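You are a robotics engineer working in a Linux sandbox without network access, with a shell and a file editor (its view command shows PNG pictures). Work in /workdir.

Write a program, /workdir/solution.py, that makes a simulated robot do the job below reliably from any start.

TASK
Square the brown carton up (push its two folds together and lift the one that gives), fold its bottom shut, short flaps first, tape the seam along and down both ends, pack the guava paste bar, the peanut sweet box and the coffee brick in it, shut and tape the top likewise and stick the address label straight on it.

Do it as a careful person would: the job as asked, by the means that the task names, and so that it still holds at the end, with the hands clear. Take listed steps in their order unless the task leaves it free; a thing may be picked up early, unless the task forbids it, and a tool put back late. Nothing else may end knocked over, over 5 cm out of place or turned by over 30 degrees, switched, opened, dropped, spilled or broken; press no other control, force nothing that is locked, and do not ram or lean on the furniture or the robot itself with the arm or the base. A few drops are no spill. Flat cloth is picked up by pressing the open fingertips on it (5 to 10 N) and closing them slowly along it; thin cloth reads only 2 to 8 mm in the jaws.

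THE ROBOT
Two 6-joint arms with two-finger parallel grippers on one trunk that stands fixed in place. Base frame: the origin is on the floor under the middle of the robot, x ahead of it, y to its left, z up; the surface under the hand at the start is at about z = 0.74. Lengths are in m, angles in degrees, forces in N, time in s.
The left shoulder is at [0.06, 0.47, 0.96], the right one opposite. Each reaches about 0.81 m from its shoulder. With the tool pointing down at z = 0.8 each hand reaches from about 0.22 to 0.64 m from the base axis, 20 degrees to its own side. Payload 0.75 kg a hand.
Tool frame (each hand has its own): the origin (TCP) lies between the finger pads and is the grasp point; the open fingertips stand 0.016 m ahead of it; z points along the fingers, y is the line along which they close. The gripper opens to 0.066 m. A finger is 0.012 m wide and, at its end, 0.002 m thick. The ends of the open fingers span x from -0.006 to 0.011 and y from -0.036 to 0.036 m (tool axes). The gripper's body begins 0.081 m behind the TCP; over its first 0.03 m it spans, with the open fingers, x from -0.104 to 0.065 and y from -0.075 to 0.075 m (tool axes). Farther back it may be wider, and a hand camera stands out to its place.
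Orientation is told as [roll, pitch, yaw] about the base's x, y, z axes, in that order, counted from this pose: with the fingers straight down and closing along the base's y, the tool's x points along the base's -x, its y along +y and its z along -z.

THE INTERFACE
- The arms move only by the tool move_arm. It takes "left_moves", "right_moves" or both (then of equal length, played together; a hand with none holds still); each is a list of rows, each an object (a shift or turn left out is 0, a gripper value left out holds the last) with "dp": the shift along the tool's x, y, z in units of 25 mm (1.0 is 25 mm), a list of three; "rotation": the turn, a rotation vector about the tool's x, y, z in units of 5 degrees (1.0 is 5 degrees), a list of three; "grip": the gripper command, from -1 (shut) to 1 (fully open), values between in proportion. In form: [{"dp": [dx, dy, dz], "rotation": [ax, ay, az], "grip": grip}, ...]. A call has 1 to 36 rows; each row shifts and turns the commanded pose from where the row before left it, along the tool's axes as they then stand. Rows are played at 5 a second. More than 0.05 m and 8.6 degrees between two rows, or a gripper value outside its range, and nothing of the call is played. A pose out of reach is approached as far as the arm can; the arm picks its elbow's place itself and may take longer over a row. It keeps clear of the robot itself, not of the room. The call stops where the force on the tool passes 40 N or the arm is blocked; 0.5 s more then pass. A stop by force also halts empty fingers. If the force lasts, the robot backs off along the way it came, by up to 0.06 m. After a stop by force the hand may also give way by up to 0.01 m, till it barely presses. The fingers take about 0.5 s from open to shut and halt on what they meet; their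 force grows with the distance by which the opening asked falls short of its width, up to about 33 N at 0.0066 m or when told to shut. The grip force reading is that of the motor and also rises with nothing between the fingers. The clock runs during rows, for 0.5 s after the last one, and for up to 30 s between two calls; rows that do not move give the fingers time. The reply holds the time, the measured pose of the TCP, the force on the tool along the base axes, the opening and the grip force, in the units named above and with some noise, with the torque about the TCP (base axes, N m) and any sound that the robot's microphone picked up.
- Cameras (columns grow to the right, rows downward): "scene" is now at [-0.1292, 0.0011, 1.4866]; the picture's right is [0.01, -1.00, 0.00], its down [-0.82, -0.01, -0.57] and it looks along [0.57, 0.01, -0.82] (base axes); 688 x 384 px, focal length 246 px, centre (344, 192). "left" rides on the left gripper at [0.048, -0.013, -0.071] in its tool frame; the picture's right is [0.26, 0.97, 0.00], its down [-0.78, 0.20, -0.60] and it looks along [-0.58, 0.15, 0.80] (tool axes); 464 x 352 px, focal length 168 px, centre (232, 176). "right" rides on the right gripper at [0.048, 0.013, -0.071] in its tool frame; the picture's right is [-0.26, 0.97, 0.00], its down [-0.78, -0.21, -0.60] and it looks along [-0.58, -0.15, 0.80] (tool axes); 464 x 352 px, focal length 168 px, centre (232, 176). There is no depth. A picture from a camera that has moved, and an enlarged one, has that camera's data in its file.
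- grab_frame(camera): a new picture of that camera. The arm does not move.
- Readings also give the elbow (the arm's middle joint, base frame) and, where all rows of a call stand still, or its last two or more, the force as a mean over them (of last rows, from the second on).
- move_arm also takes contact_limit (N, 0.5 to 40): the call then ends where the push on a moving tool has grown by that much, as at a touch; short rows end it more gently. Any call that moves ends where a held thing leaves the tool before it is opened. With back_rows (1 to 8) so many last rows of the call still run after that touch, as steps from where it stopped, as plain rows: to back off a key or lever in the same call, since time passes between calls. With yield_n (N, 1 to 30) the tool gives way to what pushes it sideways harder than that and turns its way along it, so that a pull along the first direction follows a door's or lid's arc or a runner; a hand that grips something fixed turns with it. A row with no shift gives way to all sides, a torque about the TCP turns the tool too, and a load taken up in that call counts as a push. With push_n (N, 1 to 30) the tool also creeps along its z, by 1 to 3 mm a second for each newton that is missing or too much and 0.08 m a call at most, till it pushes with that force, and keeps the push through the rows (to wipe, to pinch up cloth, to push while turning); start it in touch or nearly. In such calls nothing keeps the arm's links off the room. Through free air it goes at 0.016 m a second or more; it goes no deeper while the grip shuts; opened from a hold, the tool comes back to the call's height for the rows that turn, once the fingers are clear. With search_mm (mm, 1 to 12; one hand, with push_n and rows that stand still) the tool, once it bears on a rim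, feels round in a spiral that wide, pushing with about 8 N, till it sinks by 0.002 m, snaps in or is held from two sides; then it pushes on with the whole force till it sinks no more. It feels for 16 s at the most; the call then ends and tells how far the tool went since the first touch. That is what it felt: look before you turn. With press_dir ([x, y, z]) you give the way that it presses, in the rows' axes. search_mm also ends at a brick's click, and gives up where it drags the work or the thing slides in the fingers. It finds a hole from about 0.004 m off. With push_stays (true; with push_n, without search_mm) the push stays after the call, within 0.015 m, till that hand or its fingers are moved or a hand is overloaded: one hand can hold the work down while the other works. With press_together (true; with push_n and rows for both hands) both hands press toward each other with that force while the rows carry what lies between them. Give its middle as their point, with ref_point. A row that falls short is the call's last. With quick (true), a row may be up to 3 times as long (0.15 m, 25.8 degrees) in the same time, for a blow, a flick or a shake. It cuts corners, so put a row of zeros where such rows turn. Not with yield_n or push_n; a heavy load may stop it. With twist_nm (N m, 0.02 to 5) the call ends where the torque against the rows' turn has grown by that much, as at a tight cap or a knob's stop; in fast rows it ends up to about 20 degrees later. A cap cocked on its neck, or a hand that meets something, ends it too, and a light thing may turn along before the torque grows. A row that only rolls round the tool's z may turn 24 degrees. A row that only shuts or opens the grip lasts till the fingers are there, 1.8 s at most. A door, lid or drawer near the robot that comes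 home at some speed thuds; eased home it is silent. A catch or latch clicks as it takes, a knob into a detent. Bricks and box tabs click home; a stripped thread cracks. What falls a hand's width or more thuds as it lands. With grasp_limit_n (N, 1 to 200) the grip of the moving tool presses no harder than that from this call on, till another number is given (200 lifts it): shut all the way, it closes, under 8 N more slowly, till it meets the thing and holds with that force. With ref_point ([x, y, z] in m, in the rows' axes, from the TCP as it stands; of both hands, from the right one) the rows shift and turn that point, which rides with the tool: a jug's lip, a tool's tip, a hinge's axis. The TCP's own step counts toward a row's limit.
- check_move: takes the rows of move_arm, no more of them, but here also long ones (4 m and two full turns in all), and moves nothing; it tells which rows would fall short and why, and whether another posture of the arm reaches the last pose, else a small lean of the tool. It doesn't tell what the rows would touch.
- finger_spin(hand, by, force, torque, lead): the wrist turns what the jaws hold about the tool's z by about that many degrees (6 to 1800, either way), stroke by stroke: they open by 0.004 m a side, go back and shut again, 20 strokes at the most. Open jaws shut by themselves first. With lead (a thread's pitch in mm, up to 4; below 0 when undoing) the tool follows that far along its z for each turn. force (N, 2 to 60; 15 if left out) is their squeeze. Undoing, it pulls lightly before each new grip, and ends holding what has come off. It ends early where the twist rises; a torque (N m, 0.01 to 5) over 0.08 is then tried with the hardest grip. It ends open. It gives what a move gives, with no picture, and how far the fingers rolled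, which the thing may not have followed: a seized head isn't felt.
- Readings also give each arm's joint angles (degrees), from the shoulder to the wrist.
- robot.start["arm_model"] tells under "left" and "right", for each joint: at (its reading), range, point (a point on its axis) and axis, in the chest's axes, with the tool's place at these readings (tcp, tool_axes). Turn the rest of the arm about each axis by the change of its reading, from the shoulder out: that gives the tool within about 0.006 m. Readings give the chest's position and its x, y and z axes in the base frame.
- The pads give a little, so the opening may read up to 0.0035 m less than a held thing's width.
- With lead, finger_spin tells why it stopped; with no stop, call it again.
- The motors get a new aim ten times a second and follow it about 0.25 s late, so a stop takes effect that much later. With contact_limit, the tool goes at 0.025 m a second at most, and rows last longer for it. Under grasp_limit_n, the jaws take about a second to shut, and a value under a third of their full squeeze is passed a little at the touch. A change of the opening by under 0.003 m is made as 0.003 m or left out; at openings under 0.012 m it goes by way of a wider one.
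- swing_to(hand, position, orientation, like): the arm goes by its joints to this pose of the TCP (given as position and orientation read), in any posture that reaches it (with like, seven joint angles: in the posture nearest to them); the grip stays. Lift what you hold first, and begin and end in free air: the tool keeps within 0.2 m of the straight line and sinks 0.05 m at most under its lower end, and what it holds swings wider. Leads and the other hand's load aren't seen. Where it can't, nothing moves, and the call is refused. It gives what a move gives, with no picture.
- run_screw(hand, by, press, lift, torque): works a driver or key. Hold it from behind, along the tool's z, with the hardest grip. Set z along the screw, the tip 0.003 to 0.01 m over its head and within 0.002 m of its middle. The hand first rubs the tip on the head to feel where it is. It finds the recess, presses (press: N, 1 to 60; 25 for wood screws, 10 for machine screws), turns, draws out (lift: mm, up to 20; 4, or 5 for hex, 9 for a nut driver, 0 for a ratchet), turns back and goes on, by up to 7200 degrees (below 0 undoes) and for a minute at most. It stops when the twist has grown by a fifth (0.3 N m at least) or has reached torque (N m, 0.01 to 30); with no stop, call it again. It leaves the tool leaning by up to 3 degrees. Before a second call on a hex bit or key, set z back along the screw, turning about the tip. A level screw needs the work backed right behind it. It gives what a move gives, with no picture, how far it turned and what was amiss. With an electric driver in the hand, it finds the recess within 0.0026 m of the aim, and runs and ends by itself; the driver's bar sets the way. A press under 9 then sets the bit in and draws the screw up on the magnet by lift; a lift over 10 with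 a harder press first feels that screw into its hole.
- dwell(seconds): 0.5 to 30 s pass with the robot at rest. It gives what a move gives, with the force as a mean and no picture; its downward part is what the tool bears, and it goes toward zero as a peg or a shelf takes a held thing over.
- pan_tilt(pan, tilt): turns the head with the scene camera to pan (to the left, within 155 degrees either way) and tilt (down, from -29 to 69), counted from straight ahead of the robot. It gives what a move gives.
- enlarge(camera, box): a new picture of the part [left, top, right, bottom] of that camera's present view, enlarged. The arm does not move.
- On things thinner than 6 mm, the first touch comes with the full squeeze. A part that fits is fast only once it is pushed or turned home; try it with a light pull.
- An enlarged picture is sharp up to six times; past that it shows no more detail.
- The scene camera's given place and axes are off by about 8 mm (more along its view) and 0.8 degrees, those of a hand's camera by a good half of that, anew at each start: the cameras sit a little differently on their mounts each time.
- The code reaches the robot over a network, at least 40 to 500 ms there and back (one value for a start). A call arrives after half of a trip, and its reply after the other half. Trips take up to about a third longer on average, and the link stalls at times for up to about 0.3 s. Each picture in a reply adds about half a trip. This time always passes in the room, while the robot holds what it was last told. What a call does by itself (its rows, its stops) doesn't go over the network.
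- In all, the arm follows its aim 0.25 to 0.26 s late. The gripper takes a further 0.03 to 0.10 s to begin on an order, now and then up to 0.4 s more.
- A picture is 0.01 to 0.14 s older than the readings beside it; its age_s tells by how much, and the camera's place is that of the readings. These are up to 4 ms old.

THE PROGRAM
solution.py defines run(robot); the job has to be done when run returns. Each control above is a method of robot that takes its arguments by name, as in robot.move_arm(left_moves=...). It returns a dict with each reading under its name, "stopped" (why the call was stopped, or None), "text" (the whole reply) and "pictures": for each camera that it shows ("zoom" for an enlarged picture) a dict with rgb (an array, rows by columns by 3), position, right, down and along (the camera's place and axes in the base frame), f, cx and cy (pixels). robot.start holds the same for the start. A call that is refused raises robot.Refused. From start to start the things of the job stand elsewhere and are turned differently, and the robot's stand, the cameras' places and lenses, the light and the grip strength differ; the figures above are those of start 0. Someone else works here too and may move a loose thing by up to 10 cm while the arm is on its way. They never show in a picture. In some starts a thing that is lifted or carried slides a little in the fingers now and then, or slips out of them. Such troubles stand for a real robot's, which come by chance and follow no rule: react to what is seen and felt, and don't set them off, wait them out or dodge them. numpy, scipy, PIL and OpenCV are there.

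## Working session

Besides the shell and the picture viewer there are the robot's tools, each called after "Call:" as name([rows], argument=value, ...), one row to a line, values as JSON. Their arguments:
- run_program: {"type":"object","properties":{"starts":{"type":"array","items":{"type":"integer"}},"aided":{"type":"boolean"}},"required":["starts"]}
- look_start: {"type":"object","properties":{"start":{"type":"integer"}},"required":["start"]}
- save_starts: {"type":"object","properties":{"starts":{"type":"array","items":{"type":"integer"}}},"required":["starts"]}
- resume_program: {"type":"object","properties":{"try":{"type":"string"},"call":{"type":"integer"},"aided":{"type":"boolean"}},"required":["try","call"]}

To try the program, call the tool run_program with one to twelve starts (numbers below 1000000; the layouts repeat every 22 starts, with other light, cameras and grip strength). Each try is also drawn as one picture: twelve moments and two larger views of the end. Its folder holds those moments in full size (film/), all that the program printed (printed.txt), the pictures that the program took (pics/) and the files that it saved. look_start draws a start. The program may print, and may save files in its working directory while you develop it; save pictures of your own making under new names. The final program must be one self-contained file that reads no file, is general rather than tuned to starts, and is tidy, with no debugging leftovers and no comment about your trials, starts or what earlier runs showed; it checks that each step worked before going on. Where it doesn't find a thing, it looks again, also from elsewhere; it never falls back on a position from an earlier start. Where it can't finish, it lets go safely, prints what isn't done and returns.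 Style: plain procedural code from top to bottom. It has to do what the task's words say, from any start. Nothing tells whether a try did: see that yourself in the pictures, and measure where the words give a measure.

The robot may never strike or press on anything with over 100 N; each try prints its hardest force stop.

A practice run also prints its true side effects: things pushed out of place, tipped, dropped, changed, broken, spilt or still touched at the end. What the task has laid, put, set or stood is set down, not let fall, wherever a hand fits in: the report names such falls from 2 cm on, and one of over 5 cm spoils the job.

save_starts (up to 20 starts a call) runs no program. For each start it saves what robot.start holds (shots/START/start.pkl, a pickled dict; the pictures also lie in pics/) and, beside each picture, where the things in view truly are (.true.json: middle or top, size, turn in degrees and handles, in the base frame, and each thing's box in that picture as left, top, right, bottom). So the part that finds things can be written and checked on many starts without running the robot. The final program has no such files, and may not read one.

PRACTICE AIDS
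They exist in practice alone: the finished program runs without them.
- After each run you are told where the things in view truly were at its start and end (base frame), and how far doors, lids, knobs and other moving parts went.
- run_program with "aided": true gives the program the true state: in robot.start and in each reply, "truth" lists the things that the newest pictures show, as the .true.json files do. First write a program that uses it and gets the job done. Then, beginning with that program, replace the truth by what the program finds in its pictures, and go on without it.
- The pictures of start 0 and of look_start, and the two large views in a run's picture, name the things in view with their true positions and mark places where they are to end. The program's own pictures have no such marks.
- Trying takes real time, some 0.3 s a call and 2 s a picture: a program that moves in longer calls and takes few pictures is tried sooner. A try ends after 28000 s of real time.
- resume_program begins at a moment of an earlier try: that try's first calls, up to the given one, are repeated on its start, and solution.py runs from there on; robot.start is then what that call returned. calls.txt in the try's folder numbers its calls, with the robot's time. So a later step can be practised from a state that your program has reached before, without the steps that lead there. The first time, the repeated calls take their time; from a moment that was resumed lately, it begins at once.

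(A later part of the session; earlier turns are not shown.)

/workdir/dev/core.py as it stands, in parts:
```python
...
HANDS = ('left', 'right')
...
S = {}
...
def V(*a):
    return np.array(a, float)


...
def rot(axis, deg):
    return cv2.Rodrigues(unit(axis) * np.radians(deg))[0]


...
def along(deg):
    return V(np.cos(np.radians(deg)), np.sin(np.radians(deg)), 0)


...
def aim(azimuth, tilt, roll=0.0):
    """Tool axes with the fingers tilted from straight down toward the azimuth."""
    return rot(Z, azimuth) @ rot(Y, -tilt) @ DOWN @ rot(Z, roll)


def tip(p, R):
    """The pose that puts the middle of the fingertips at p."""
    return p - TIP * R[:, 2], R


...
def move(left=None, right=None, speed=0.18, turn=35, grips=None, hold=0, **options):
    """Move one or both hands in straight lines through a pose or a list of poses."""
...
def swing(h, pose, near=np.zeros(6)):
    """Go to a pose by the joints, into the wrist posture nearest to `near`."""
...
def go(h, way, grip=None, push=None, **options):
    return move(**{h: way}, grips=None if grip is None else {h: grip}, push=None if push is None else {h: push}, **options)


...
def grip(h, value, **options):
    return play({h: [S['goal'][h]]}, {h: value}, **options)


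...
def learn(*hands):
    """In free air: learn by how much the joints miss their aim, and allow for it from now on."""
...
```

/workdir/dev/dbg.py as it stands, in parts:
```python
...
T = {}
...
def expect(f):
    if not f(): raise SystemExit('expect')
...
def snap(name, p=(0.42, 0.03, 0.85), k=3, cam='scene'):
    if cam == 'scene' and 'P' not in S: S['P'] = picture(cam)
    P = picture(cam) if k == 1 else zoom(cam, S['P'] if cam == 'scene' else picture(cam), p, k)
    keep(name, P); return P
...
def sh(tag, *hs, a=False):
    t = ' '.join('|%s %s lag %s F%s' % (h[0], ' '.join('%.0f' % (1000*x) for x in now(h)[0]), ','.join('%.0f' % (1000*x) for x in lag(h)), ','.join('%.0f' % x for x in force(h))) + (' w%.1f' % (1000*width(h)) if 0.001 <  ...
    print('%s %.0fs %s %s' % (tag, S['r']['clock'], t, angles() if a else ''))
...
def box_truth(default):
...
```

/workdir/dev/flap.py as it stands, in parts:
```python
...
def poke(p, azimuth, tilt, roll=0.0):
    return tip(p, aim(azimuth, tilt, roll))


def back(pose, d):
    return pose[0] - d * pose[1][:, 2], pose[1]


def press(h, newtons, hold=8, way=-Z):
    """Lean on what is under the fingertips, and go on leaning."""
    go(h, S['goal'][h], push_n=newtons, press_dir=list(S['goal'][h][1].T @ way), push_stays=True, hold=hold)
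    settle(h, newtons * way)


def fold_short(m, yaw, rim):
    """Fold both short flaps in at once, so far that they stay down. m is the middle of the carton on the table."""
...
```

```bash
cd /workdir/dev; cat flap.py; cat e15.py; cat turn.py; cat sq.py
```

```text
# ---------------------------------------------------------------- flaps

def poke(p, azimuth, tilt, roll=0.0):
    return tip(p, aim(azimuth, tilt, roll))


def back(pose, d):
    return pose[0] - d * pose[1][:, 2], pose[1]


def press(h, newtons, hold=8, way=-Z):
    """Lean on what is under the fingertips, and go on leaning."""
    go(h, S['goal'][h], push_n=newtons, press_dir=list(S['goal'][h][1].T @ way), push_stays=True, hold=hold)
    settle(h, newtons * way)


def fold_short(m, yaw, rim):
    """Fold both short flaps in at once, so far that they stay down. m is the middle of the carton on the table."""
    left = along(yaw + 90)
    def hands(angle, lift=0.0):
        a = np.radians(angle)
        e, z = 0.122 - 0.048 * np.sin(a) + 0.005 * np.cos(a), rim - 0.003 + 0.048 * np.cos(a) + 0.005 * np.sin(a) + lift
        return {h: poke(m + side * e * left + z * Z, yaw - side * 90, np.interp(angle, (0, 90, 135), (55, 38, 29))) for h, side in zip(HANDS, (1, -1))}
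    def way(*angles):
        return {h: [hands(a)[h] for a in angles] for h in HANDS}
    move(**hands(-40, 0.03), grips=dict.fromkeys(HANDS, -1))
    move(**hands(-18), speed=0.05)
    learn(*HANDS)
    move(**way(0, 15, 30, 45), speed=0.06, push={'left': -3 * left - 2 * Z, 'right': 3 * left - 2 * Z})
    move(**way(60, 75, 90, 105), speed=0.06, push=dict.fromkeys(HANDS, -5 * Z))
    move(**way(120, 138), speed=0.05, push={'left': 4 * left - 5 * Z, 'right': -4 * left - 5 * Z}, hold=30); sh('short',*HANDS,a=True)
    move(**way(120, 100, 80), speed=0.08, push=dict.fromkeys(HANDS, 0 * Z))


def fold_near(m, yaw, rim):
    """Fold the near long flap. One finger keeps a short flap out of its way; the other hand keeps the other one, and holds the carton."""
    near, left = -along(yaw), along(yaw + 90)
    def anchor(e, z):
        return poke(m + e * left - 0.0867 * near + (rim + z) * Z, yaw - 90, 56)
    def straddle(e, n, z, lean=0, tilt=54):
        R = rot(left, lean) @ aim(yaw + 90, tilt)
        return tip(m - e * left + n * near + (rim + z) * Z + 0.033 * R[:, 1], R)
    move(**{h: (S['goal'][h][0] + side * 0.08 * left + 0.03 * Z, S['goal'][h][1]) for h, side in zip(HANDS, (1, -1))})
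    move(anchor(0.17, 0.035), straddle(0.17, 0.043, 0.035), grips=dict.fromkeys(HANDS, 1))
    move(anchor(0.145, 0.025), straddle(0.145, 0.043, 0.025), speed=0.06)
    learn(*HANDS)
    move([anchor(0.085, 0.012), anchor(0.08, -0.013)], [straddle(0.085, 0.043, 0.012), straddle(0.08, 0.043, -0.01)], speed=0.06, push=dict.fromkeys(HANDS, -2 * Z)); sh('first',*HANDS,a=True)
    grip('left', -1); sh('pinch','left',a=True); snap('pinch',m+rim*Z,4)
    for w in ((0.08, 0.038, -0.01, 25, 44), (0.08, 0.028, -0.009, 45, 34), (0.08, 0, -0.008, 45, 34), (0.075, -0.02, -0.003, 27, 42), (0.07, -0.034, -0.006, 6, 50)):
        go('right', straddle(*w), speed=0.05, hold=1, push=-3 * near * (w[3] > 30) - 4 * Z); sh('A','right',a=True); expect(lambda:np.linalg.norm(lag('right'))<0.03)
        if w[3]==45 and w[1]==0: snap('mid',m+rim*Z,4); expect(lambda:T['front bottom flap']['now']>30)
    snap('last',m+rim*Z,4)
    take(S['robot'].dwell(seconds=4))
    go('right', [straddle(0.075, -0.02, 0.035, 14, 50), straddle(0.17, -0.01, 0.085)], speed=0.1, push=0 * Z)
    grip('left', 0.5)
    go('left', [anchor(0.09, 0.015), anchor(0.17, 0.05)], push=0 * Z, speed=0.1); sh('free',a=True)


def carry(start, end, height):
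    """Slide and turn the standing carton, with open jaws round two opposite corners."""
    def hands(t, out=0.004):
        m, yaw = (a + (b - a) * t for a, b in zip(start, end))
        poses = {}
        for h, side, azimuth, tilt in (('left', 1, 243 + 0.8 * yaw, 56), ('right', -1, 63 + 0.7 * yaw, 50)):
            n, e = side * along(yaw), side * along(yaw + 90)
            y = along(azimuth + 90)
            p = m + (0.0885 + out) * n + (0.1235 + out) * e - 0.033 * (abs(y @ n) * n + abs(y @ e) * e)
            poses[h] = poke(p + height * Z, azimuth, tilt)
        return poses
    move(**{h: [back(p, d) for d in (0.09, 0.02)] for h, p in hands(0, 0.01).items()}, grips={'left': 1, 'right': 1})
    move(**hands(0, 0.01), speed=0.05); learn(*HANDS)
    move(**{h: [hands(t)[h] for t in np.linspace(0, 1, 7)] for h in HANDS}, speed=0.06, hold=1); sh('carried',*HANDS,a=True); arrive(*HANDS); sh('arrived',*HANDS,a=True); snap('carried')
    move(**{h: back(p, 0.09) for h, p in hands(1, 0.01).items()})


def fold_long(m, yaw, rim):
    def hands(angle, r=0.06, out=0.0):
        poses = {}
        for h, side, azimuth in (('left', 1, yaw + 200), ('right', -1, yaw)):
            a, n = np.radians(angle if side > 0 else max(angle, 40)), side * along(yaw)
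            p = m + (0.087 + out - r * np.sin(a) + 0.005 * np.cos(a)) * n + (rim + r * np.cos(a) + 0.005 * np.sin(a)) * Z
            poses[h] = poke(p, azimuth, 55)
        return poses
    def way(*angles):
        return {h: [hands(a)[h] for a in angles] for h in HANDS}
    move(**hands(0, out=0.04), grips={'left': -1, 'right': -1})
    move(**hands(0, out=0.015), speed=0.05); learn(*HANDS)
    for a in ((0,15,30,45),(60,75),(90,),(100,)):
        move(**way(*a), speed=0.05, hold=2); sh('fold%d'%a[-1],*HANDS,a=True); expect(lambda:max(np.linalg.norm(lag(h)) for h in HANDS)<0.035)
    snap('long')
    take(S['robot'].dwell(seconds=6))
    move(**way(75, 60, 45, 30), speed=0.06); sh('back',*HANDS,a=True); snap('back')
def main(robot):
    m=V(0.429,-0.004,0.74)
    for h,side in zip(HANDS,(1,-1)): swing(h,poke(V(0.42,side*0.2,1.05),-side*90,45))
    fold_short(m,-1,0.186); fold_near(*box_truth((m,0)),0.186); expect(lambda:T['front bottom flap']['now']>40)
    carry(box_truth((m,0)),(V(0.43,0,0.74),69),0.165)
    m,yaw=box_truth((m,65)); print(m,yaw); expect(lambda:abs(yaw-65)<10)
    fold_long(m,yaw,0.186)

# ---------------------------------------------------------------- turning the carton over

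def clamp_pose(side, point, axis, reach, roll):
    """A level hand with its fingertips on the wall that lies `reach` from the point."""
    z, x = -side * axis, -rot(axis, roll) @ Z
    return tip(point + side * reach * axis, np.stack([x, np.cross(z, x), z], 1))


def together(way, axis, squeeze, **options):
    return move(**{h: [w[h] for w in way] for h in HANDS}, push_n=squeeze, press_together=True,
                push={h: -side * squeeze * axis for h, side in zip(HANDS, (1, -1))}, **options)


def stand(c):
    def hands(middle, pitch, reach=0.1235):
        point = middle + rot(Y, pitch) @ V(0, 0, 0.04)
        return {h: clamp_pose(side, point, Y, reach, pitch - 45) for h, side in zip(HANDS, (1, -1))}
    m = c + 0.0885 * Z
    for h, side in zip(HANDS, (1, -1)):
        swing(h, hands(m + 0.17 * Z, 0, 0.2)[h], V(0, 0, 0, side * 80, 0, 0))
    sh('swung',*HANDS); print(read_joints('left'),read_joints('right'))
    move(**hands(m + 0.03 * Z, 0, 0.16), grips={'left': 0.8, 'right': 0.8})
    move(**hands(m, 0, 0.145), speed=0.05, hold=1); sh('pre',*HANDS); learn(*HANDS)
    move(**hands(m, 0, 0.128), speed=0.04, hold=1); sh('pre',*HANDS,a=True)
    together([hands(m, 0)], Y, 10, speed=0.005, hold=8); sh('clamp',*HANDS,a=True)
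    def lifted(pitch, gap):
        a = np.radians(pitch)
        return hands(V(c[0] + (0.42 - c[0]) * pitch / 90, 0, TABLE + 0.136 * np.sin(a) + 0.0885 * np.cos(a) + gap), pitch)
    together([lifted(0, 0.025)], Y, 10, speed=0.04); sh('up',*HANDS,a=True)
    if T['left wall']['centre'][2]<0.84: raise SystemExit
    together([lifted(p, 0.025) for p in (15, 30, 45)], Y, 10, speed=0.06, turn=25); sh('45',*HANDS,a=True); snap('45')
    together([lifted(p, 0.025) for p in (60, 75, 90)], Y, 10, speed=0.06, turn=25); sh('90',*HANDS,a=True); snap('90')
    together([lifted(90, -0.002)], Y, 10, speed=0.03, hold=2); sh('low',*HANDS,a=True)
    for h, side in zip(HANDS, (1, -1)):
        settle(h, -10 * side * Y)
    move(**{h: (now(h)[0] + side * 0.015 * Y, now(h)[1]) for h, side in zip(HANDS, (1, -1))}, push={h: 0 * Z for h in HANDS}, speed=0.02); sh('open',*HANDS,a=True)
    move(**hands(V(0.42, 0, 1.0), 90, 0.2)); sh('free',a=True); snap('stood')

# ---------------------------------------------------------------- squaring

def stop_pose(c, yaw, tilt, out=0.0, up=0.0):
    """The left hand's shut fingers against the left fold of the lying carton."""
    u = along(yaw)
    return tip(c + (0.124 + out) * along(yaw + 90) + (0.002 + up) * Z, frame(rot(u, -tilt) @ -Z, u))


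def hook_pose(c, yaw, angle, out=0.0, up=0.0):
    """The right hand's open jaws at the right fold, when that is raised by the angle."""
    u, v = along(yaw), along(yaw + 90)
    roll, tilt, lean, under = (np.interp(angle, (0, 14, 55, 90), k) for k in (
        (-75, -75, 0, 0), (20, 20, 28, 28), (-5, -5, 10, 15), (0.012, 0.012, 0.028, 0.031)))
    R = rot(Z, yaw + roll) @ rot(X, tilt) @ DOWN @ rot(Y, -lean)
    fold = c - 0.12 * v + 0.0035 * Z + 0.17 * rot(u, -angle) @ -v
    inward = np.interp(angle, (14, 55, 65, 90, 125), (-0.005, 0.014, 0.01, -0.0035, -0.024))
    return tip(fold + (0.0035 - under + up) * Z + (inward - out) * v + 0.034 * R[:, 1], R)


def square(c, yaw):
    def squeeze(f, left, right):
        return {'left': -f * along(yaw + 90) - left * Z, 'right': f * along(yaw + 90) - right * Z}
    move(left=[stop_pose(c, yaw, 15, 0.014, z) for z in (0.1, 0.04)], right=[hook_pose(c, yaw, 2, 0.012, z) for z in (0.1, 0.04)],
         grips={'left': -1, 'right': 1})
    move(stop_pose(c, yaw, 15, 0.014, 0.02), hook_pose(c, yaw, 2, 0.012, 0.02), speed=0.04)
    learn(*HANDS)
    move(stop_pose(c, yaw, 15, 0.014, 0.004), hook_pose(c, yaw, 2, 0.012, 0.004), speed=0.04, push_n=4, hold=5)
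    move(stop_pose(c, yaw, 27, 0, 0.004), hook_pose(c, yaw, 2, 0, 0.004), speed=0.02, push_n=4, push=squeeze(4, 0, 0), hold=2)
    move(stop_pose(c, yaw, 27, 0, 0.004), hook_pose(c, yaw, 2, 0, 0.004), push=squeeze(18, 2, 0), hold=4)
    start, goal = (c, yaw), V(0.42, 0.0, TABLE)
    for angle, f, t in ((7, 18, 0), (14, 18, 0), (24, 14, 0), (36, 11, 0.1), (50, 10, 0.3), (62, 9, 0.7), (72, 8, 1)):
        c, yaw = start[0] + t * (goal - start[0]), start[1] * (1 - t)
        move(stop_pose(c, yaw, 27 + 25 * t, 0.002 * t, 0.004 + 0.008 * t), hook_pose(c, yaw, angle, 0, 0.004), speed=0.07, push=squeeze(f, 2 - 2 * t, 0))
        angle>70 and sh('arc%d'%angle,*HANDS,a=True)
        if angle==14 and T['left wall']['now']<6: raise SystemExit
    move(stop_pose(c, yaw, 55, 0.002, 0.015), hook_pose(c, yaw, 90), speed=0.06, push=squeeze(5, 0, 2))
    R = S['goal']['right'][1]
    go('right', S['goal']['right'], push_n=13, press_dir=list(R.T @ -Z), hold=7); sh('press',*HANDS,a=True)
    go('left', [stop_pose(c, yaw, 50, 0.02, 0.07), stop_pose(c, yaw, 40, 0.15, 0.15)], push=0 * Z)
    if T['left wall']['now']<70: raise SystemExit
    p, R = now('right')
    settle('right', -13 * Z)
    finger = p + R @ V(0, 0.034, TIP)
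    def leaning(angle, tilt):
        R = rot(X, tilt) @ DOWN @ rot(Y, -20)
        return tip(finger + 0.17 * (rot(X, -angle) @ -Y - Z) - 0.034 * R[:, 1], R)
    go('right', [leaning(95, 18), leaning(104, 8)], push_n=12, speed=0.04); sh('104','right',a=True)
    settle('right', -11 * Z)
    go('right', [leaning(a, 8) for a in (111, 118, 125, 132)], speed=0.05, push=-3 * Z, hold=30); sh('125','right',a=True)
    go('right', [leaning(a, 8) for a in (115, 105, 95)], speed=0.05, push=0 * Z); sh('back','right',a=True)
    shift('right', V(0, -0.02, 0.06), push=0 * Z); sh('free','right',a=True)
    if not 65<T['left wall']['now']<105: raise SystemExit
```

```bash
cd /workdir; cat runs/051_start5/printed.txt | head -40; ls runs/051_start5 runs/051_start5/film; ls start0 start0/pics; cat dev/gl.py dev/g2.py dev/g3.py dev/g4.py
```

```text
short 94s |l 434 88 911 lag -3,1,-7 F4,-6,10 |r 426 -95 903 lag 2,-2,1 F4,9,7 bbf=1 fbf=1 lbf=138 rbf=137 lw=91 rw=91 br[342, -6, 876] -91.0
first 102s |l 514 81 921 lag 3,3,1 F-1,1,5 |r 348 -98 924 lag 3,-1,1 F-0,-1,5 bbf=1 fbf=1 lbf=108 rbf=106 lw=91 rw=91 br[342, -6, 876] -91.0
pinch 103s |l 514 81 920 lag 3,3,2 F-3,1,5 w2.6 bbf=1 fbf=1 lbf=109 rbf=107 btf=2 lw=91 rw=91 br[345, -6, 876] -91.0
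A 105s |r 361 -97 936 lag 3,-0,4 F-8,-4,2 bbf=1 fbf=4 lbf=108 rbf=102 btf=1 lw=90 rw=90 br[349, -10, 876] -89.0
A 106s |r 384 -96 944 lag 1,1,5 F-9,-5,2 bbf=1 fbf=15 lbf=108 rbf=103 btf=1 lw=88 rw=88 in[447, -3, 923] -85.0
A 108s |r 410 -94 946 lag 2,-1,5 F-15,-6,3 bbf=1 fbf=16 lbf=108 rbf=102 btf=2 lw=88 rw=88 in[463, 1, 923] -80.0
ABORT SystemExit('expect') [('main', 468), ('fold_near', 423), ('expect', 322)]
runs/051_start5:
calls.txt
film
film.png
pics
printed.txt
s01_pinch.json
s01_pinch.png
s02_mid.json
s02_mid.png
solution.py

runs/051_start5/film:
00_72s.png
01_80s.png
02_80s.png
03_87s.png
04_95s.png
05_95s.png
06_96s.png
07_96s.png
08_102s.png
09_103s.png
10_103s.png
11_108s.png
start0:
pics

start0/pics:
000_left.json
000_left.png
000_right.json
000_right.png
000_scene.json
000_scene.png
ROLLER=V(0.1415,-0.0505,0); GRIP=V(-0.047,-0.018,-0.006)
def gun_truth():
    t=T['red tape gun']; return V(*t['centre']), rot(Z,t['yaw'])
def gun_axes(az,psi):
    a=along(az); t=np.cross(Z,a); gx=-Z*np.cos(np.radians(psi))-t*np.sin(np.radians(psi)); return np.stack([gx,np.cross(-a,gx),-a],1)
def hand(roller,az,psi,al):
    G=gun_axes(az,psi)
    return roller+G@(GRIP-ROLLER), G@rot(Y,-al)@DOWN@rot(Z,180)
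def gt():
    t=T['red tape gun']; print('  gun',t['centre'],t['yaw'],t['tilt'],t['handles'], {k:v for k,v in t.items() if k not in ('centre','yaw','tilt','handles','name','size','foot_top_z','box','at')}, [k for k in T if 'tape' in k][1:])
def run(robot):
    begin(robot)
    take(robot.pan_tilt(pan=-10,tilt=45))
    move(right=(V(0.3,-0.3,1.0),DOWN),left=(V(0.35,0.3,1.0),DOWN))
    snap('a',(0.42,-0.25,0.8),3)
    g,G=gun_truth()
    p=g+G@GRIP
    R=G@rot(Y,-20)@DOWN@rot(Z,180)
    go('right',[(p+0.12*Z,G@DOWN@rot(Z,-80)),(p+0.07*Z,R)],grip=0.5); learn('right'); print(S['q']['right'])
    go('right',(p,R),speed=0.06); sh('down','right')
    snap('down',p,4)
    grip('right',-1); sh('shut','right')
    for dz in (0.05,0.1,0.05):
        shift('right',dz*Z,speed=0.06); sh('up','right'); snap('up',now('right')[0],4); gt()
    take(robot.dwell(seconds=3)); picture('scene'); gt()
    go('right',hand(V(0.48,-0.05,0.87),55,22,45),speed=0.1,turn=25); sh('work','right'); print(read_joints('right'))
    snap('work',now('right')[0]-0.08*Z,3); gt()
    snap('held',k=1,cam='right')
def run(robot):
    begin(robot)
    picture('scene')
    az=55; t=np.cross(Z,along(az)); p=V(0.49,-0.09,0.766)
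    RL=aim(-60,25)
    move(left=[tip(V(0.40,0.2,0.82),RL)],right=hand(p+0.04*Z,az,22,47),grips={'left':1}); learn(*HANDS)
    move(left=tip(V(0.40,0.2,0.742),RL),right=hand(p+0.02*Z,az,22,47),speed=0.05); sh('above',*HANDS)
    for dz in (0.012,0.006,0,-0.006):
        go('right',hand(p+dz*Z,az,22,47),speed=0.03); sh('dz','right')
    snap('on',p,6); gt()
    p=p-0.006*Z
    for d in (0.02,0.05,0.1,0.15):
        go('right',hand(p+d*t,az,22,47),speed=0.04); sh('d','right')
    snap('run',p+0.08*t,5); gt()
    p=p+0.15*t
    go('right',hand(p+0.03*Z+0.03*t,az,22,47),speed=0.04); sh('lift','right'); snap('lift',p,6)
    p=p+0.03*Z+0.03*t
    for psi in (0,-15,-30):
        go('right',hand(p,az,psi,47),speed=0.06,turn=15); sh('lean','right'); snap('lean',p,6); print([k for k in S['r'] if 'sound' in k or 'hear' in k], S['r'].get('sound'))
    go('right',hand(p+0.05*Z+0.03*t,az,-20,47),speed=0.04); sh('away','right'); snap('away',p,4); gt()
def run(robot):
    begin(robot)
    picture('scene')
    az=55; t=np.cross(Z,along(az)); 
    RL=aim(-60,25); p=V(0.49,-0.09,0.766)
    move(left=[tip(V(0.40,0.2,0.82),RL)],right=hand(p+0.04*Z,az,22,47),grips={'left':1}); learn(*HANDS)
    go('left',tip(V(0.40,0.2,0.746),RL),speed=0.05)
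    for p,psi in ((V(0.49,-0.09,0.766),22),(V(0.40,-0.09,0.766),-15),(V(0.49,0.0,0.766),50)):
        go('right',hand(p+0.04*Z,az,psi,47))
        for dz in (0,-0.01,-0.025):
            go('right',hand(p+dz*Z,az,psi,47),speed=0.03); sh('dz','right')
        p=p-0.025*Z
        go('right',hand(p+0.08*t,az,psi,47),speed=0.04); sh('d','right'); gt()
        snap('run',p+0.04*t,6)
        go('right',hand(p+0.11*t+0.06*Z,az,psi,47),speed=0.04); sh('lift','right'); snap('lift',p+0.06*t,6)
```

View /workdir/runs/051_start5/s01_pinch.png

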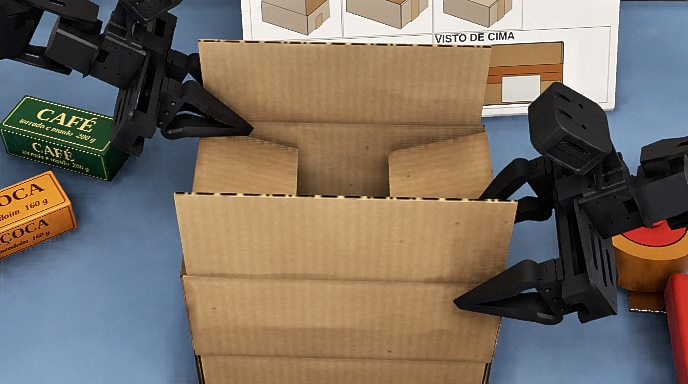

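View /workdir/runs/051_start5/s02_mid.png

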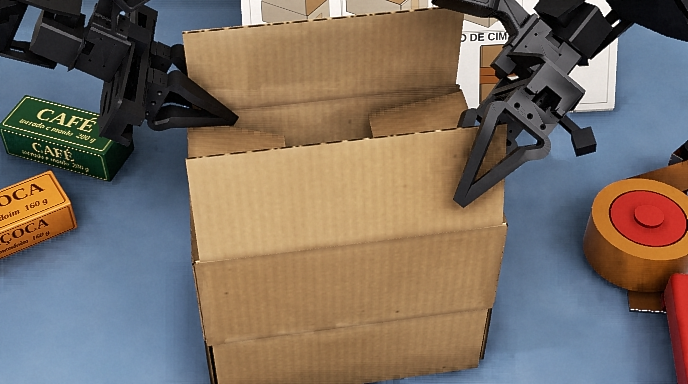

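View /workdir/runs/051_start5/film.png

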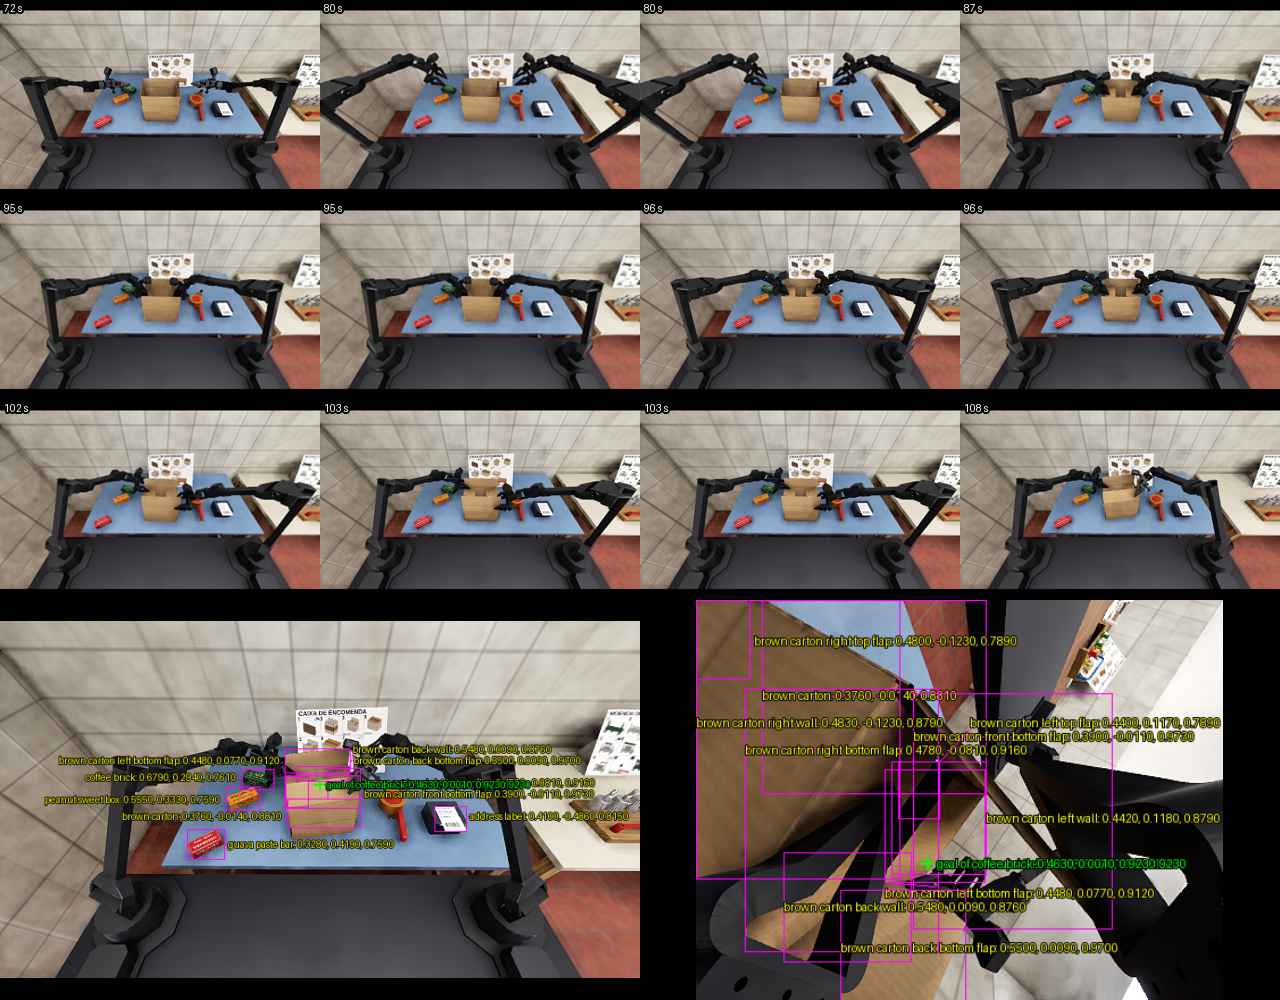

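```bash
cd /workdir/dev
python3 - <<'E'
s=open('flap.py').read()
a=s.index('def fold_near'); b=s.index('def carry')
new='''def fold_far(m, yaw, rim):
    """Fold the far long flap. The right hand turns it by its root, with one fingertip on a short flap; the left hand keeps the other one down."""
    far, left = along(yaw), along(yaw + 90)
    def at(e, n, z):
        return m + e * left + n * far + (rim + z) * Z
    def pinch(lean, r=-0.005, out=0.0):
        R = rot(left, -lean)
        return back(tip(at(-0.088, 0.0867, 0) + r * R @ Z, R @ aim(yaw + 90, 44)), out)
    def finger(e, n, z):
        return poke(at(e, n, z), yaw - 95, 52)
    move(**{h: (S['goal'][h][0] + side * 0.08 * left + 0.03 * Z, S['goal'][h][1]) for h, side in zip(HANDS, (1, -1))})
    move(finger(0.09, -0.015, 0.04), pinch(0, out=0.08), grips={'left': -1, 'right': 0.6})
    move(finger(0.07, -0.015, 0.025), pinch(0, out=0.035), speed=0.06)
    learn(*HANDS)
    move(finger(0.07, -0.015, -0.008), pinch(0), speed=0.05, push=dict.fromkeys(HANDS, -2 * Z)); sh('first',*HANDS,a=True)
    grip('right', -1, grasp_limit_n=16); sh('pinch','right',a=True)
    for lean, r in ((15, -0.005), (30, -0.004), (45, -0.002), (57, 0.0)):
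        go('right', pinch(lean, r), turn=20, hold=1); sh('lean%d'%lean,'right',a=True)
    snap('lean',at(0,0,0),4); expect(lambda:T['back bottom flap']['now']>40)
    go('left', [finger(0.07, -0.025, 0.03), finger(0.07, -0.02, 0.075), finger(0.06, 0.028, 0.07)], speed=0.1, push=0 * Z)
    go('left', finger(0.06, 0.028, 0.035), speed=0.04, push=-3 * Z); sh('taken',*HANDS,a=True)
    grip('right', -0.7)
    go('right', pinch(57, 0.002, 0.07), speed=0.06, push=0 * Z); sh('out',*HANDS,a=True)
    go('left', finger(0.06, 0.026, 0.003), speed=0.04, push=-6 * Z); sh('down','left',a=True)
    press('left', 14); sh('pressed','left',a=True); snap('far',at(0,0,0),4)


def fold_near(m, yaw, rim):
    """Fold the near long flap while the left hand holds the far one."""
    far, left = along(yaw), along(yaw + 90)
    def finger(angle, out=0.0):
        a = np.radians(angle)
        n, z = -0.0867 - out + 0.066 * np.sin(a) - 0.005 * np.cos(a), rim + 0.066 * np.cos(a) + 0.005 * np.sin(a)
        return poke(m - 0.03 * left + n * far + z * Z, yaw + 45, np.interp(angle, (0, 90), (65, 50)))
    p, R = S['goal']['right']
    go('right', [(p - 0.05 * left + 0.03 * Z, R), back(finger(0, 0.03), 0.15), finger(0, 0.03)], grip=-1)
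    go('right', finger(0, 0.012), speed=0.05)
    learn('right')
    for a in ((0, 15, 30), (45, 60), (75, 92)):
        go('right', [finger(x) for x in a], speed=0.05, hold=1, push=4 * rot(left, a[-1]) @ far); sh('near',*HANDS,a=True)
    press('right', 10, 20); sh('pressed',*HANDS,a=True); snap('near',m+rim*Z,4)
    move(**{h: (S['goal'][h][0] + 0.09 * Z, S['goal'][h][1]) for h in HANDS}, push=dict.fromkeys(HANDS, 0 * Z), speed=0.08); sh('free',a=True); snap('free',m+rim*Z,4)


'''
open('flap.py','w').write(s[:a]+new+s[b:])
E
cat > e17.py <<'E'
def main(robot):
    m=V(0.429,-0.004,0.74)
    for h,side in zip(HANDS,(1,-1)): swing(h,poke(V(0.42,side*0.2,1.05),-side*90,45))
    fold_short(m,-1,0.186); m,yaw=box_truth((m,0)); fold_far(m,yaw,0.186)
    m,yaw=box_truth((m,0)); print(m,yaw); fold_near(m,yaw,0.186)
E
cat core.py dbg.py flap.py e17.py > ../solution.py; python3 dry.py; cat dry.py; cat last.sh
```

```text
swing left [-18.   4.  95. -46.  70.  84.] 53
swing right [ 18.   4.  95.  46.  70. -84.] 53
fold_far 424 r m=3 q=[  33   23  103  103   18 -169] q5min=18 dq4=14
fold_far 424 r m=-45 q=[  35   24  108  144   22 -217] q5min=18 dq4=14
fold_far 428 r m=-45 q=[  35   24  108  144   22 -217] q5min=22 dq4=0
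fold_far 429 r m=-45 q=[  35   21  111  144   23 -217] q5min=23 dq4=1
[ 0.429 -0.004  0.74 ] 0
fold_near 442 r m=-112 q=[  86  -26  137  284   38 -267] q5min=8 dq4=45
fold_near 443 r m=-77 q=[  68    3  122  249   23 -237] q5min=21 dq4=2
fold_near 446 r m=-95 q=[  60    7  114  267   13 -259] q5min=13 dq4=7
fold_near 446 r m=-125 q=[  56   12  109  297   10 -291] q5min=10 dq4=8
fold_near 446 r m=-145 q=[  54   17  106  317   10 -311] q5min=10 dq4=6
press 385 r m=-145 q=[  54   17  106  317   10 -311] q5min=10 dq4=0
fold_near 448 r m=-171 q=[  54    9   98  343   24 -338] q5min=12 dq4=6
# python3 dry.py : dry-run ../solution.py, printing reach margins per move
import sys,pickle,collections
src=open('/workdir/solution.py').read()
exec(src)
st=pickle.load(open('/workdir/shots/5/start.pkl','rb'))
class Fake:
    start=st
    def reply(s):
        r=dict(S['r']); r['stopped']=None; r.pop('truth',None)
        for h in HANDS:
            p,R=S['goal'][h]; r[h+'_position']=list(p); r[h+'_orientation']=list(Rot.from_matrix(R@DOWN).as_euler('xyz',degrees=True)); r[h+'_joint angles']=list(np.insert(S['q'][h]*SENSE[h],2,0))
        return r
    def move_arm(s,**k):
        import traceback
        f=[f for f in traceback.extract_stack() if f.name not in ('play','move','go','shift','move_arm','grip','together','touch')][-1]
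        out=[]
        for h,L in Q.items():
            L=np.array(L); i=L[:,0].argmin(); j=np.abs(np.diff(L[:,4])).max() if len(L)>1 else 0
            if L[i,0]<LIM or j>20 or np.abs(L[:,5]).min()<12 or ALL: out.append('%s m=%.0f q=%s q5min=%.0f dq4=%.0f'%(h[0],L[i,0],L[i,1:].round().astype(int),np.abs(L[:,5]).min(),j))
        if out: print(f.name,f.lineno,' | '.join(out))
        Q.clear(); return s.reply()
    def swing_to(s,hand,position,orientation,like):
        q=np.delete(like,2)*SENSE[hand]; S['q'][hand]=q; S['goal'][hand]=forward(hand,q); print('swing',hand,q.round(),round(margin(hand,S['goal'][hand],q))); return s.reply()
    def __getattr__(s,n): return lambda **k: s.reply()
Q=collections.defaultdict(list); LIM=8; ALL=len(sys.argv)>1
def check_reach(h,pose,q): Q[h].append([margin(h,pose,q),*q])
def sh(*a,**k): pass
def snap(*a,**k): pass
def picture(*a): pass
def learn(*a): pass
def expect(*a): pass
DRY=True
begin(Fake()); main(S['robot'])
#!/bin/bash
# last.sh [head-lines] [cols] [width]: print + montage of newest run
d=$(ls -d /workdir/runs/*/ | sort | tail -1); cd $d; echo $d; date +%H:%M
[ "${1:-0}" != 0 ] && head -n $1 printed.txt | cut -c1-200
rm -f /tmp/m.png; ls s[0-9]*.png >/dev/null 2>&1 && python3 /workdir/dev/mont.py /tmp/m.png ${2:-3} ${3:-520} s[0-9]*.png
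exit 0
```

```bash
cd /workdir/dev; python3 - <<'E'
s=open('flap.py').read()
a=s.index('def fold_far'); b=s.index('def carry')
new='''def fold_near(m, yaw, rim):
    """Fold the near long flap. The right hand turns it by its root, with one fingertip on a short flap; the left hand keeps the other one down."""
    near, left = -along(yaw), along(yaw + 90)
    def at(e, n, z):
        return m + e * left + n * near + (rim + z) * Z
    def pinch(lean, r=-0.005, out=0.0):
        R = rot(left, lean)
        return back(tip(at(-0.088, 0.0867, 0) + r * R @ Z, R @ aim(yaw + 90, 44)), out)
    def finger(e, n, z):
        return poke(at(e, n, z), yaw - 90, 50)
    move(**{h: (S['goal'][h][0] + side * 0.08 * left + 0.03 * Z, S['goal'][h][1]) for h, side in zip(HANDS, (1, -1))})
    move(finger(0.09, -0.015, 0.04), pinch(0, out=0.08), grips={'left': -1, 'right': 0.6})
    move(finger(0.07, -0.015, 0.025), pinch(0, out=0.035), speed=0.06)
    learn(*HANDS)
    move(finger(0.07, -0.015, -0.008), pinch(0), speed=0.05, push=dict.fromkeys(HANDS, -2 * Z)); sh('first',*HANDS,a=True)
    grip('right', -1, grasp_limit_n=16); sh('pinch','right',a=True)
    for lean, r in ((15, -0.005), (30, -0.004), (45, -0.002), (57, 0.0)):
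        go('right', pinch(lean, r), turn=20, hold=1); sh('lean%d'%lean,'right',a=True)
    snap('lean',at(0,0,0),4); expect(lambda:T['front bottom flap']['now']>40)
    go('left', [finger(0.07, -0.025, 0.03), finger(0.07, -0.02, 0.075), finger(0.06, 0.028, 0.07)], speed=0.1, push=0 * Z)
    go('left', finger(0.06, 0.028, 0.035), speed=0.04, push=-3 * Z); sh('taken',*HANDS,a=True)
    grip('right', -0.7)
    go('right', pinch(57, 0.002, 0.07), speed=0.06, push=0 * Z); sh('out',*HANDS,a=True)
    go('left', finger(0.06, 0.026, 0.003), speed=0.04, push=-6 * Z); sh('down','left',a=True)
    go('right', poke(at(-0.2, 0, 0.1), yaw + 90, 50)); snap('near',at(0,0,0),4)
    go('left', [finger(0.06, 0.03, 0.07), finger(0.2, 0, 0.1)], push=0 * Z, speed=0.1); sh('free',a=True); snap('free',at(0,0,0),4)


'''
open('flap.py','w').write(s[:a]+new+s[b:])
E
cat > e17.py <<'E'
def main(robot):
    m=V(0.429,-0.004,0.74)
    for h,side in zip(HANDS,(1,-1)): swing(h,poke(V(0.42,side*0.2,1.05),-side*90,45))
    fold_short(m,-1,0.186); m,yaw=box_truth((m,0)); fold_near(m,yaw,0.186)
    m,yaw=box_truth((m,0)); print(m,yaw)
E
cat core.py dbg.py flap.py e17.py > ../solution.py; python3 dry.py
```

```text
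swing left [-18.   4.  95. -46.  70.  84.] 53
swing right [ 18.   4.  95.  46.  70. -84.] 53
[ 0.429 -0.004  0.74 ] 0
```

Call:
resume_program(try="040_start5", call=40, aided=true)

```text
start 5: the program ran to its end; ended at 127 s after 30 calls; force stops 0; side effects: none; picture: runs/052_start5/film.png
truly, at the start (base frame, m): brown carton middle [0.386, 0.149, 0.742], turned -90.0 degrees; guava paste bar middle [0.328, 0.419, 0.759], turned 126.0 degrees; brown carton inside top [0.342, 0.149, 0.828], turned -90.0 degrees; peanut sweet box middle [0.555, 0.333, 0.759], turned -58.0 degrees; coffee brick middle [0.679, 0.294, 0.761], turned -110.0 degrees; address label middle [0.41, -0.486, 0.815], turned -89.0 degrees; brown carton left wall middle [0.386, 0.184, 0.749], turned to 2.0 degrees (shut 90.0, open 0.0); brown carton left top flap middle [0.476, 0.185, 0.749], turned to 0.0 degrees (shut 90.0, open 0.0); brown carton left bottom flap middle [0.296, 0.184, 0.749], turned to 0.0 degrees (shut 90.0, open 0.0); brown carton back bottom flap middle [0.293, -0.021, 0.752], turned to 0.0 degrees (shut 90.0, open 0.0); brown carton front top flap middle [0.48, 0.149, 0.742], turned to 0.0 degrees (shut 90.0, open 0.0); brown carton back wall middle [0.387, -0.021, 0.752], turned to 178.0 degrees (shut 90.0, open 0.0); brown carton front bottom flap middle [0.293, 0.148, 0.742], turned to 0.0 degrees (shut 90.0, open 0.0); brown carton back top flap middle [0.481, -0.02, 0.752], turned to 0.0 degrees (shut 90.0, open 0.0)
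truly, at the end (base frame, m): brown carton middle [0.373, -0.09, 0.876], turned -84.0 degrees; guava paste bar middle [0.328, 0.419, 0.759], turned 126.0 degrees; brown carton inside top [0.459, -0.081, 0.921], turned -84.0 degrees; peanut sweet box middle [0.555, 0.333, 0.759], turned -58.0 degrees; coffee brick middle [0.679, 0.294, 0.761], turned -110.0 degrees; address label middle [0.41, -0.486, 0.815], turned -89.0 degrees; brown carton right bottom flap middle [0.466, -0.158, 0.926], turned to 86.5 degrees (shut 90.0, open 0.0); brown carton front bottom flap middle [0.39, -0.088, 0.967], turned to 24.1 degrees (shut 90.0, open 0.0); brown carton right wall middle [0.472, -0.2, 0.876], turned to 91.1 degrees (shut 90.0, open 0.0); brown carton back bottom flap middle [0.545, -0.068, 0.97], turned to 0.1 degrees (shut 90.0, open 0.0); brown carton left bottom flap middle [0.451, -0.001, 0.93], turned to 81.5 degrees (shut 90.0, open 0.0); brown carton back wall middle [0.545, -0.068, 0.876], turned to 88.9 degrees (shut 90.0, open 0.0); brown carton right top flap middle [0.472, -0.201, 0.787], turned to -0.1 degrees (shut 90.0, open 0.0); brown carton front top flap middle [0.372, -0.09, 0.783], turned to -0.9 degrees (shut 90.0, open 0.0); brown carton left wall middle [0.446, 0.042, 0.876], turned to 91.1 degrees (shut 90.0, open 0.0); brown carton back top flap middle [0.544, -0.068, 0.783], turned to 1.0 degrees (shut 90.0, open 0.0)
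truly, parts that move: brown carton left wall turns from 90 (shut) to 0 (open) degrees: 2 at the start, 2 to 92.1 on the way, 91.1 at the end; brown carton left top flap turns from 90 (shut) to 0 (open) degrees: 0 at the start, 0 to 0 on the way, 0 at the end; brown carton left bottom flap turns from 90 (shut) to 0 (open) degrees: 0 at the start, 0 to 138.7 on the way, 81.5 at the end; brown carton back bottom flap turns from 90 (shut) to 0 (open) degrees: 0 at the start, 0 to 1.5 on the way, 0.1 at the end; brown carton front top flap turns from 90 (shut) to 0 (open) degrees: 0 at the start, -1.1 to 4 on the way, -0.9 at the end; brown carton back wall turns from 90 (shut) to 0 (open) degrees: 178 at the start, 87.9 to 178 on the way, 88.9 at the end; brown carton front bottom flap turns from 90 (shut) to 0 (open) degrees: 0 at the start, -0.5 to 53.7 on the way, 24.1 at the end; brown carton back top flap turns from 90 (shut) to 0 (open) degrees: 0 at the start, -2.7 to 3.5 on the way, 1 at the end
short 94s |l 427 84 907 lag 4,5,-2 F5,-9,9 |r 424 -95 902 lag 3,-3,2 F5,10,5 bbf=2 fbf=1 lbf=139 rbf=137 ftf=1 lw=91 rw=91 br[341, -6, 876] -91.0
first 101s |l 442 73 926 lag 3,1,2 F1,0,4 |r 341 -104 934 lag -2,-1,-2 F-3,-4,4 w53.1 bbf=2 fbf=1 lbf=102 rbf=89 ftf=1 lw=89 rw=89 br[342, 1, 876] -91.0
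pinch 105s |r 340 -102 934 lag -1,-3,-2 F-4,-1,2 w3.0 bbf=1 lbf=104 rbf=81 btf=2 lw=89 rw=89 in[439, -1, 921] -92.0
lean15 107s |r 341 -105 933 lag -0,-0,-1 F-5,-2,2 w3.6 bbf=1 fbf=9 lbf=104 rbf=83 lw=90 rw=90 in[436, -2, 921] -91.0
lean30 109s |r 344 -106 931 lag -1,1,1 F-5,-2,2 w4.6 bbf=1 fbf=21 lbf=104 rbf=86 lw=88 rw=88 br[347, 0, 877] -90.0
lean45 110s |r 348 -106 930 lag -2,2,2 F-6,-3,2 w4.6 bbf=1 fbf=36 lbf=105 rbf=90 lw=88 rw=88 in[434, 0, 922] -90.0
lean57 112s |r 353 -108 932 lag -4,3,0 F-5,-3,6 w3.6 bbf=1 fbf=46 lbf=108 rbf=90 lw=88 rw=88 in[435, -1, 924] -89.0
taken 116s |l 396 58 979 lag 4,6,-8 F-2,0,12 |r 353 -108 927 lag -5,4,5 F-4,-2,0 w2.6 bbf=1 fbf=54 lbf=88 rbf=106 btf=2 lw=90 rw=90 br[350, -2, 876] -91.0
out 119s |l 395 60 968 lag 6,5,2 F1,-1,2 |r 391 -155 958 lag 0,1,3 F-8,-2,-0 w9.6 bbf=1 fbf=37 lbf=83 rbf=89 ftf=-1 lw=92 rw=92 in[477, -53, 934] -93.0
down 122s |l 399 59 943 lag 4,6,-4 F-2,0,12 fbf=40 lbf=84 rbf=89 ftf=-1 lw=92 rw=92 in[484, -60, 933] -95.0
  stop: row 4 (right hand): the held thing left the tool
free 126s  fbf=24 lbf=82 rbf=86 btf=1 lw=91 rw=91 in[459, -81, 921] -84.0
[ 0.4592 -0.0809  0.74  ] 6.0
```

```bash
cd /workdir/dev
python3 - <<'E'
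s=open('flap.py').read()
a=s.index('def fold_near'); b=s.index('def carry')
new='''def fold_near(m, yaw, rim):
    """Fold the near long flap. The right hand turns it by its root, with one fingertip on a short flap; the left hand keeps the other one down."""
    near, left = -along(yaw), along(yaw + 90)
    def at(e, n, z):
        return m + e * left + n * near + (rim + z) * Z
    def pinch(lean, r=-0.007, e=-0.09, wide=0.0):
        R = rot(left, lean)
        return tip(at(e, 0.0867, 0) + R @ (r * Z + wide / 2 * near), R @ aim(yaw + 90, 38))
    def finger(e, n, z):
        return poke(at(e, n, z), yaw - 90, 50)
    def on_flap(angle, off=0.0):
        p = at(0.03, 0.0867, 0) + rot(left, angle) @ (0.07 * Z + (0.006 + off) * near)
        return poke(p, yaw - 90, 50)
    move(**{h: (S['goal'][h][0] + side * 0.08 * left + 0.03 * Z, S['goal'][h][1]) for h, side in zip(HANDS, (1, -1))})
    move(finger(0.09, -0.015, 0.04), back(pinch(0), 0.08), grips={'left': -1, 'right': 0.6})
    move(finger(0.07, -0.015, 0.025), pinch(0, 0.025, -0.1), speed=0.06)
    learn(*HANDS)
    move(finger(0.07, -0.015, -0.008), pinch(0), speed=0.05, push=dict.fromkeys(HANDS, -2 * Z)); sh('first',*HANDS,a=True)
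    grip('right', -1, grasp_limit_n=20); sh('pinch','right',a=True)
    for lean, r in ((15, -0.007), (30, -0.006), (45, -0.004), (60, -0.001)):
        go('right', pinch(lean, r), turn=20, hold=1); lean>40 and sh('lean%d'%lean,'right',a=True)
    expect(lambda:T['front bottom flap']['now']>40)
    go('left', [finger(0.07, -0.025, 0.03), finger(0.07, -0.02, 0.085), on_flap(46, 0.025)], speed=0.1, push=0 * Z)
    learn('left')
    go('left', on_flap(47), speed=0.04, push=-2 * Z); sh('taken',*HANDS,a=True); snap('taken',at(0,0,0),4)
    go('right', pinch(55, 0, wide=0.026), grip=-0.1, speed=0.03, push=0 * Z, hold=2); sh('open',*HANDS,a=True)
    go('right', pinch(52, 0.006, -0.15, 0.026), speed=0.05); sh('out',*HANDS,a=True)
    go('left', [on_flap(a) for a in (60, 75, 92)], speed=0.04, push=-6 * Z, hold=10); sh('down','left',a=True)
    go('right', poke(at(-0.2, 0, 0.1), yaw + 90, 50)); snap('near',at(0,0,0),4)
    go('left', [on_flap(75), on_flap(60), on_flap(45, 0.02), finger(0.2, 0, 0.1)], push=0 * Z, speed=0.1); sh('free',a=True); snap('free',at(0,0,0),4)


'''
open('flap.py','w').write(s[:a]+new+s[b:])
E
cat core.py dbg.py flap.py e17.py > ../solution.py; python3 dry.py
```

```text
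swing left [-18.   4.  95. -46.  70.  84.] 53
swing right [ 18.   4.  95.  46.  70. -84.] 53
[ 0.429 -0.004  0.74 ] 0
```

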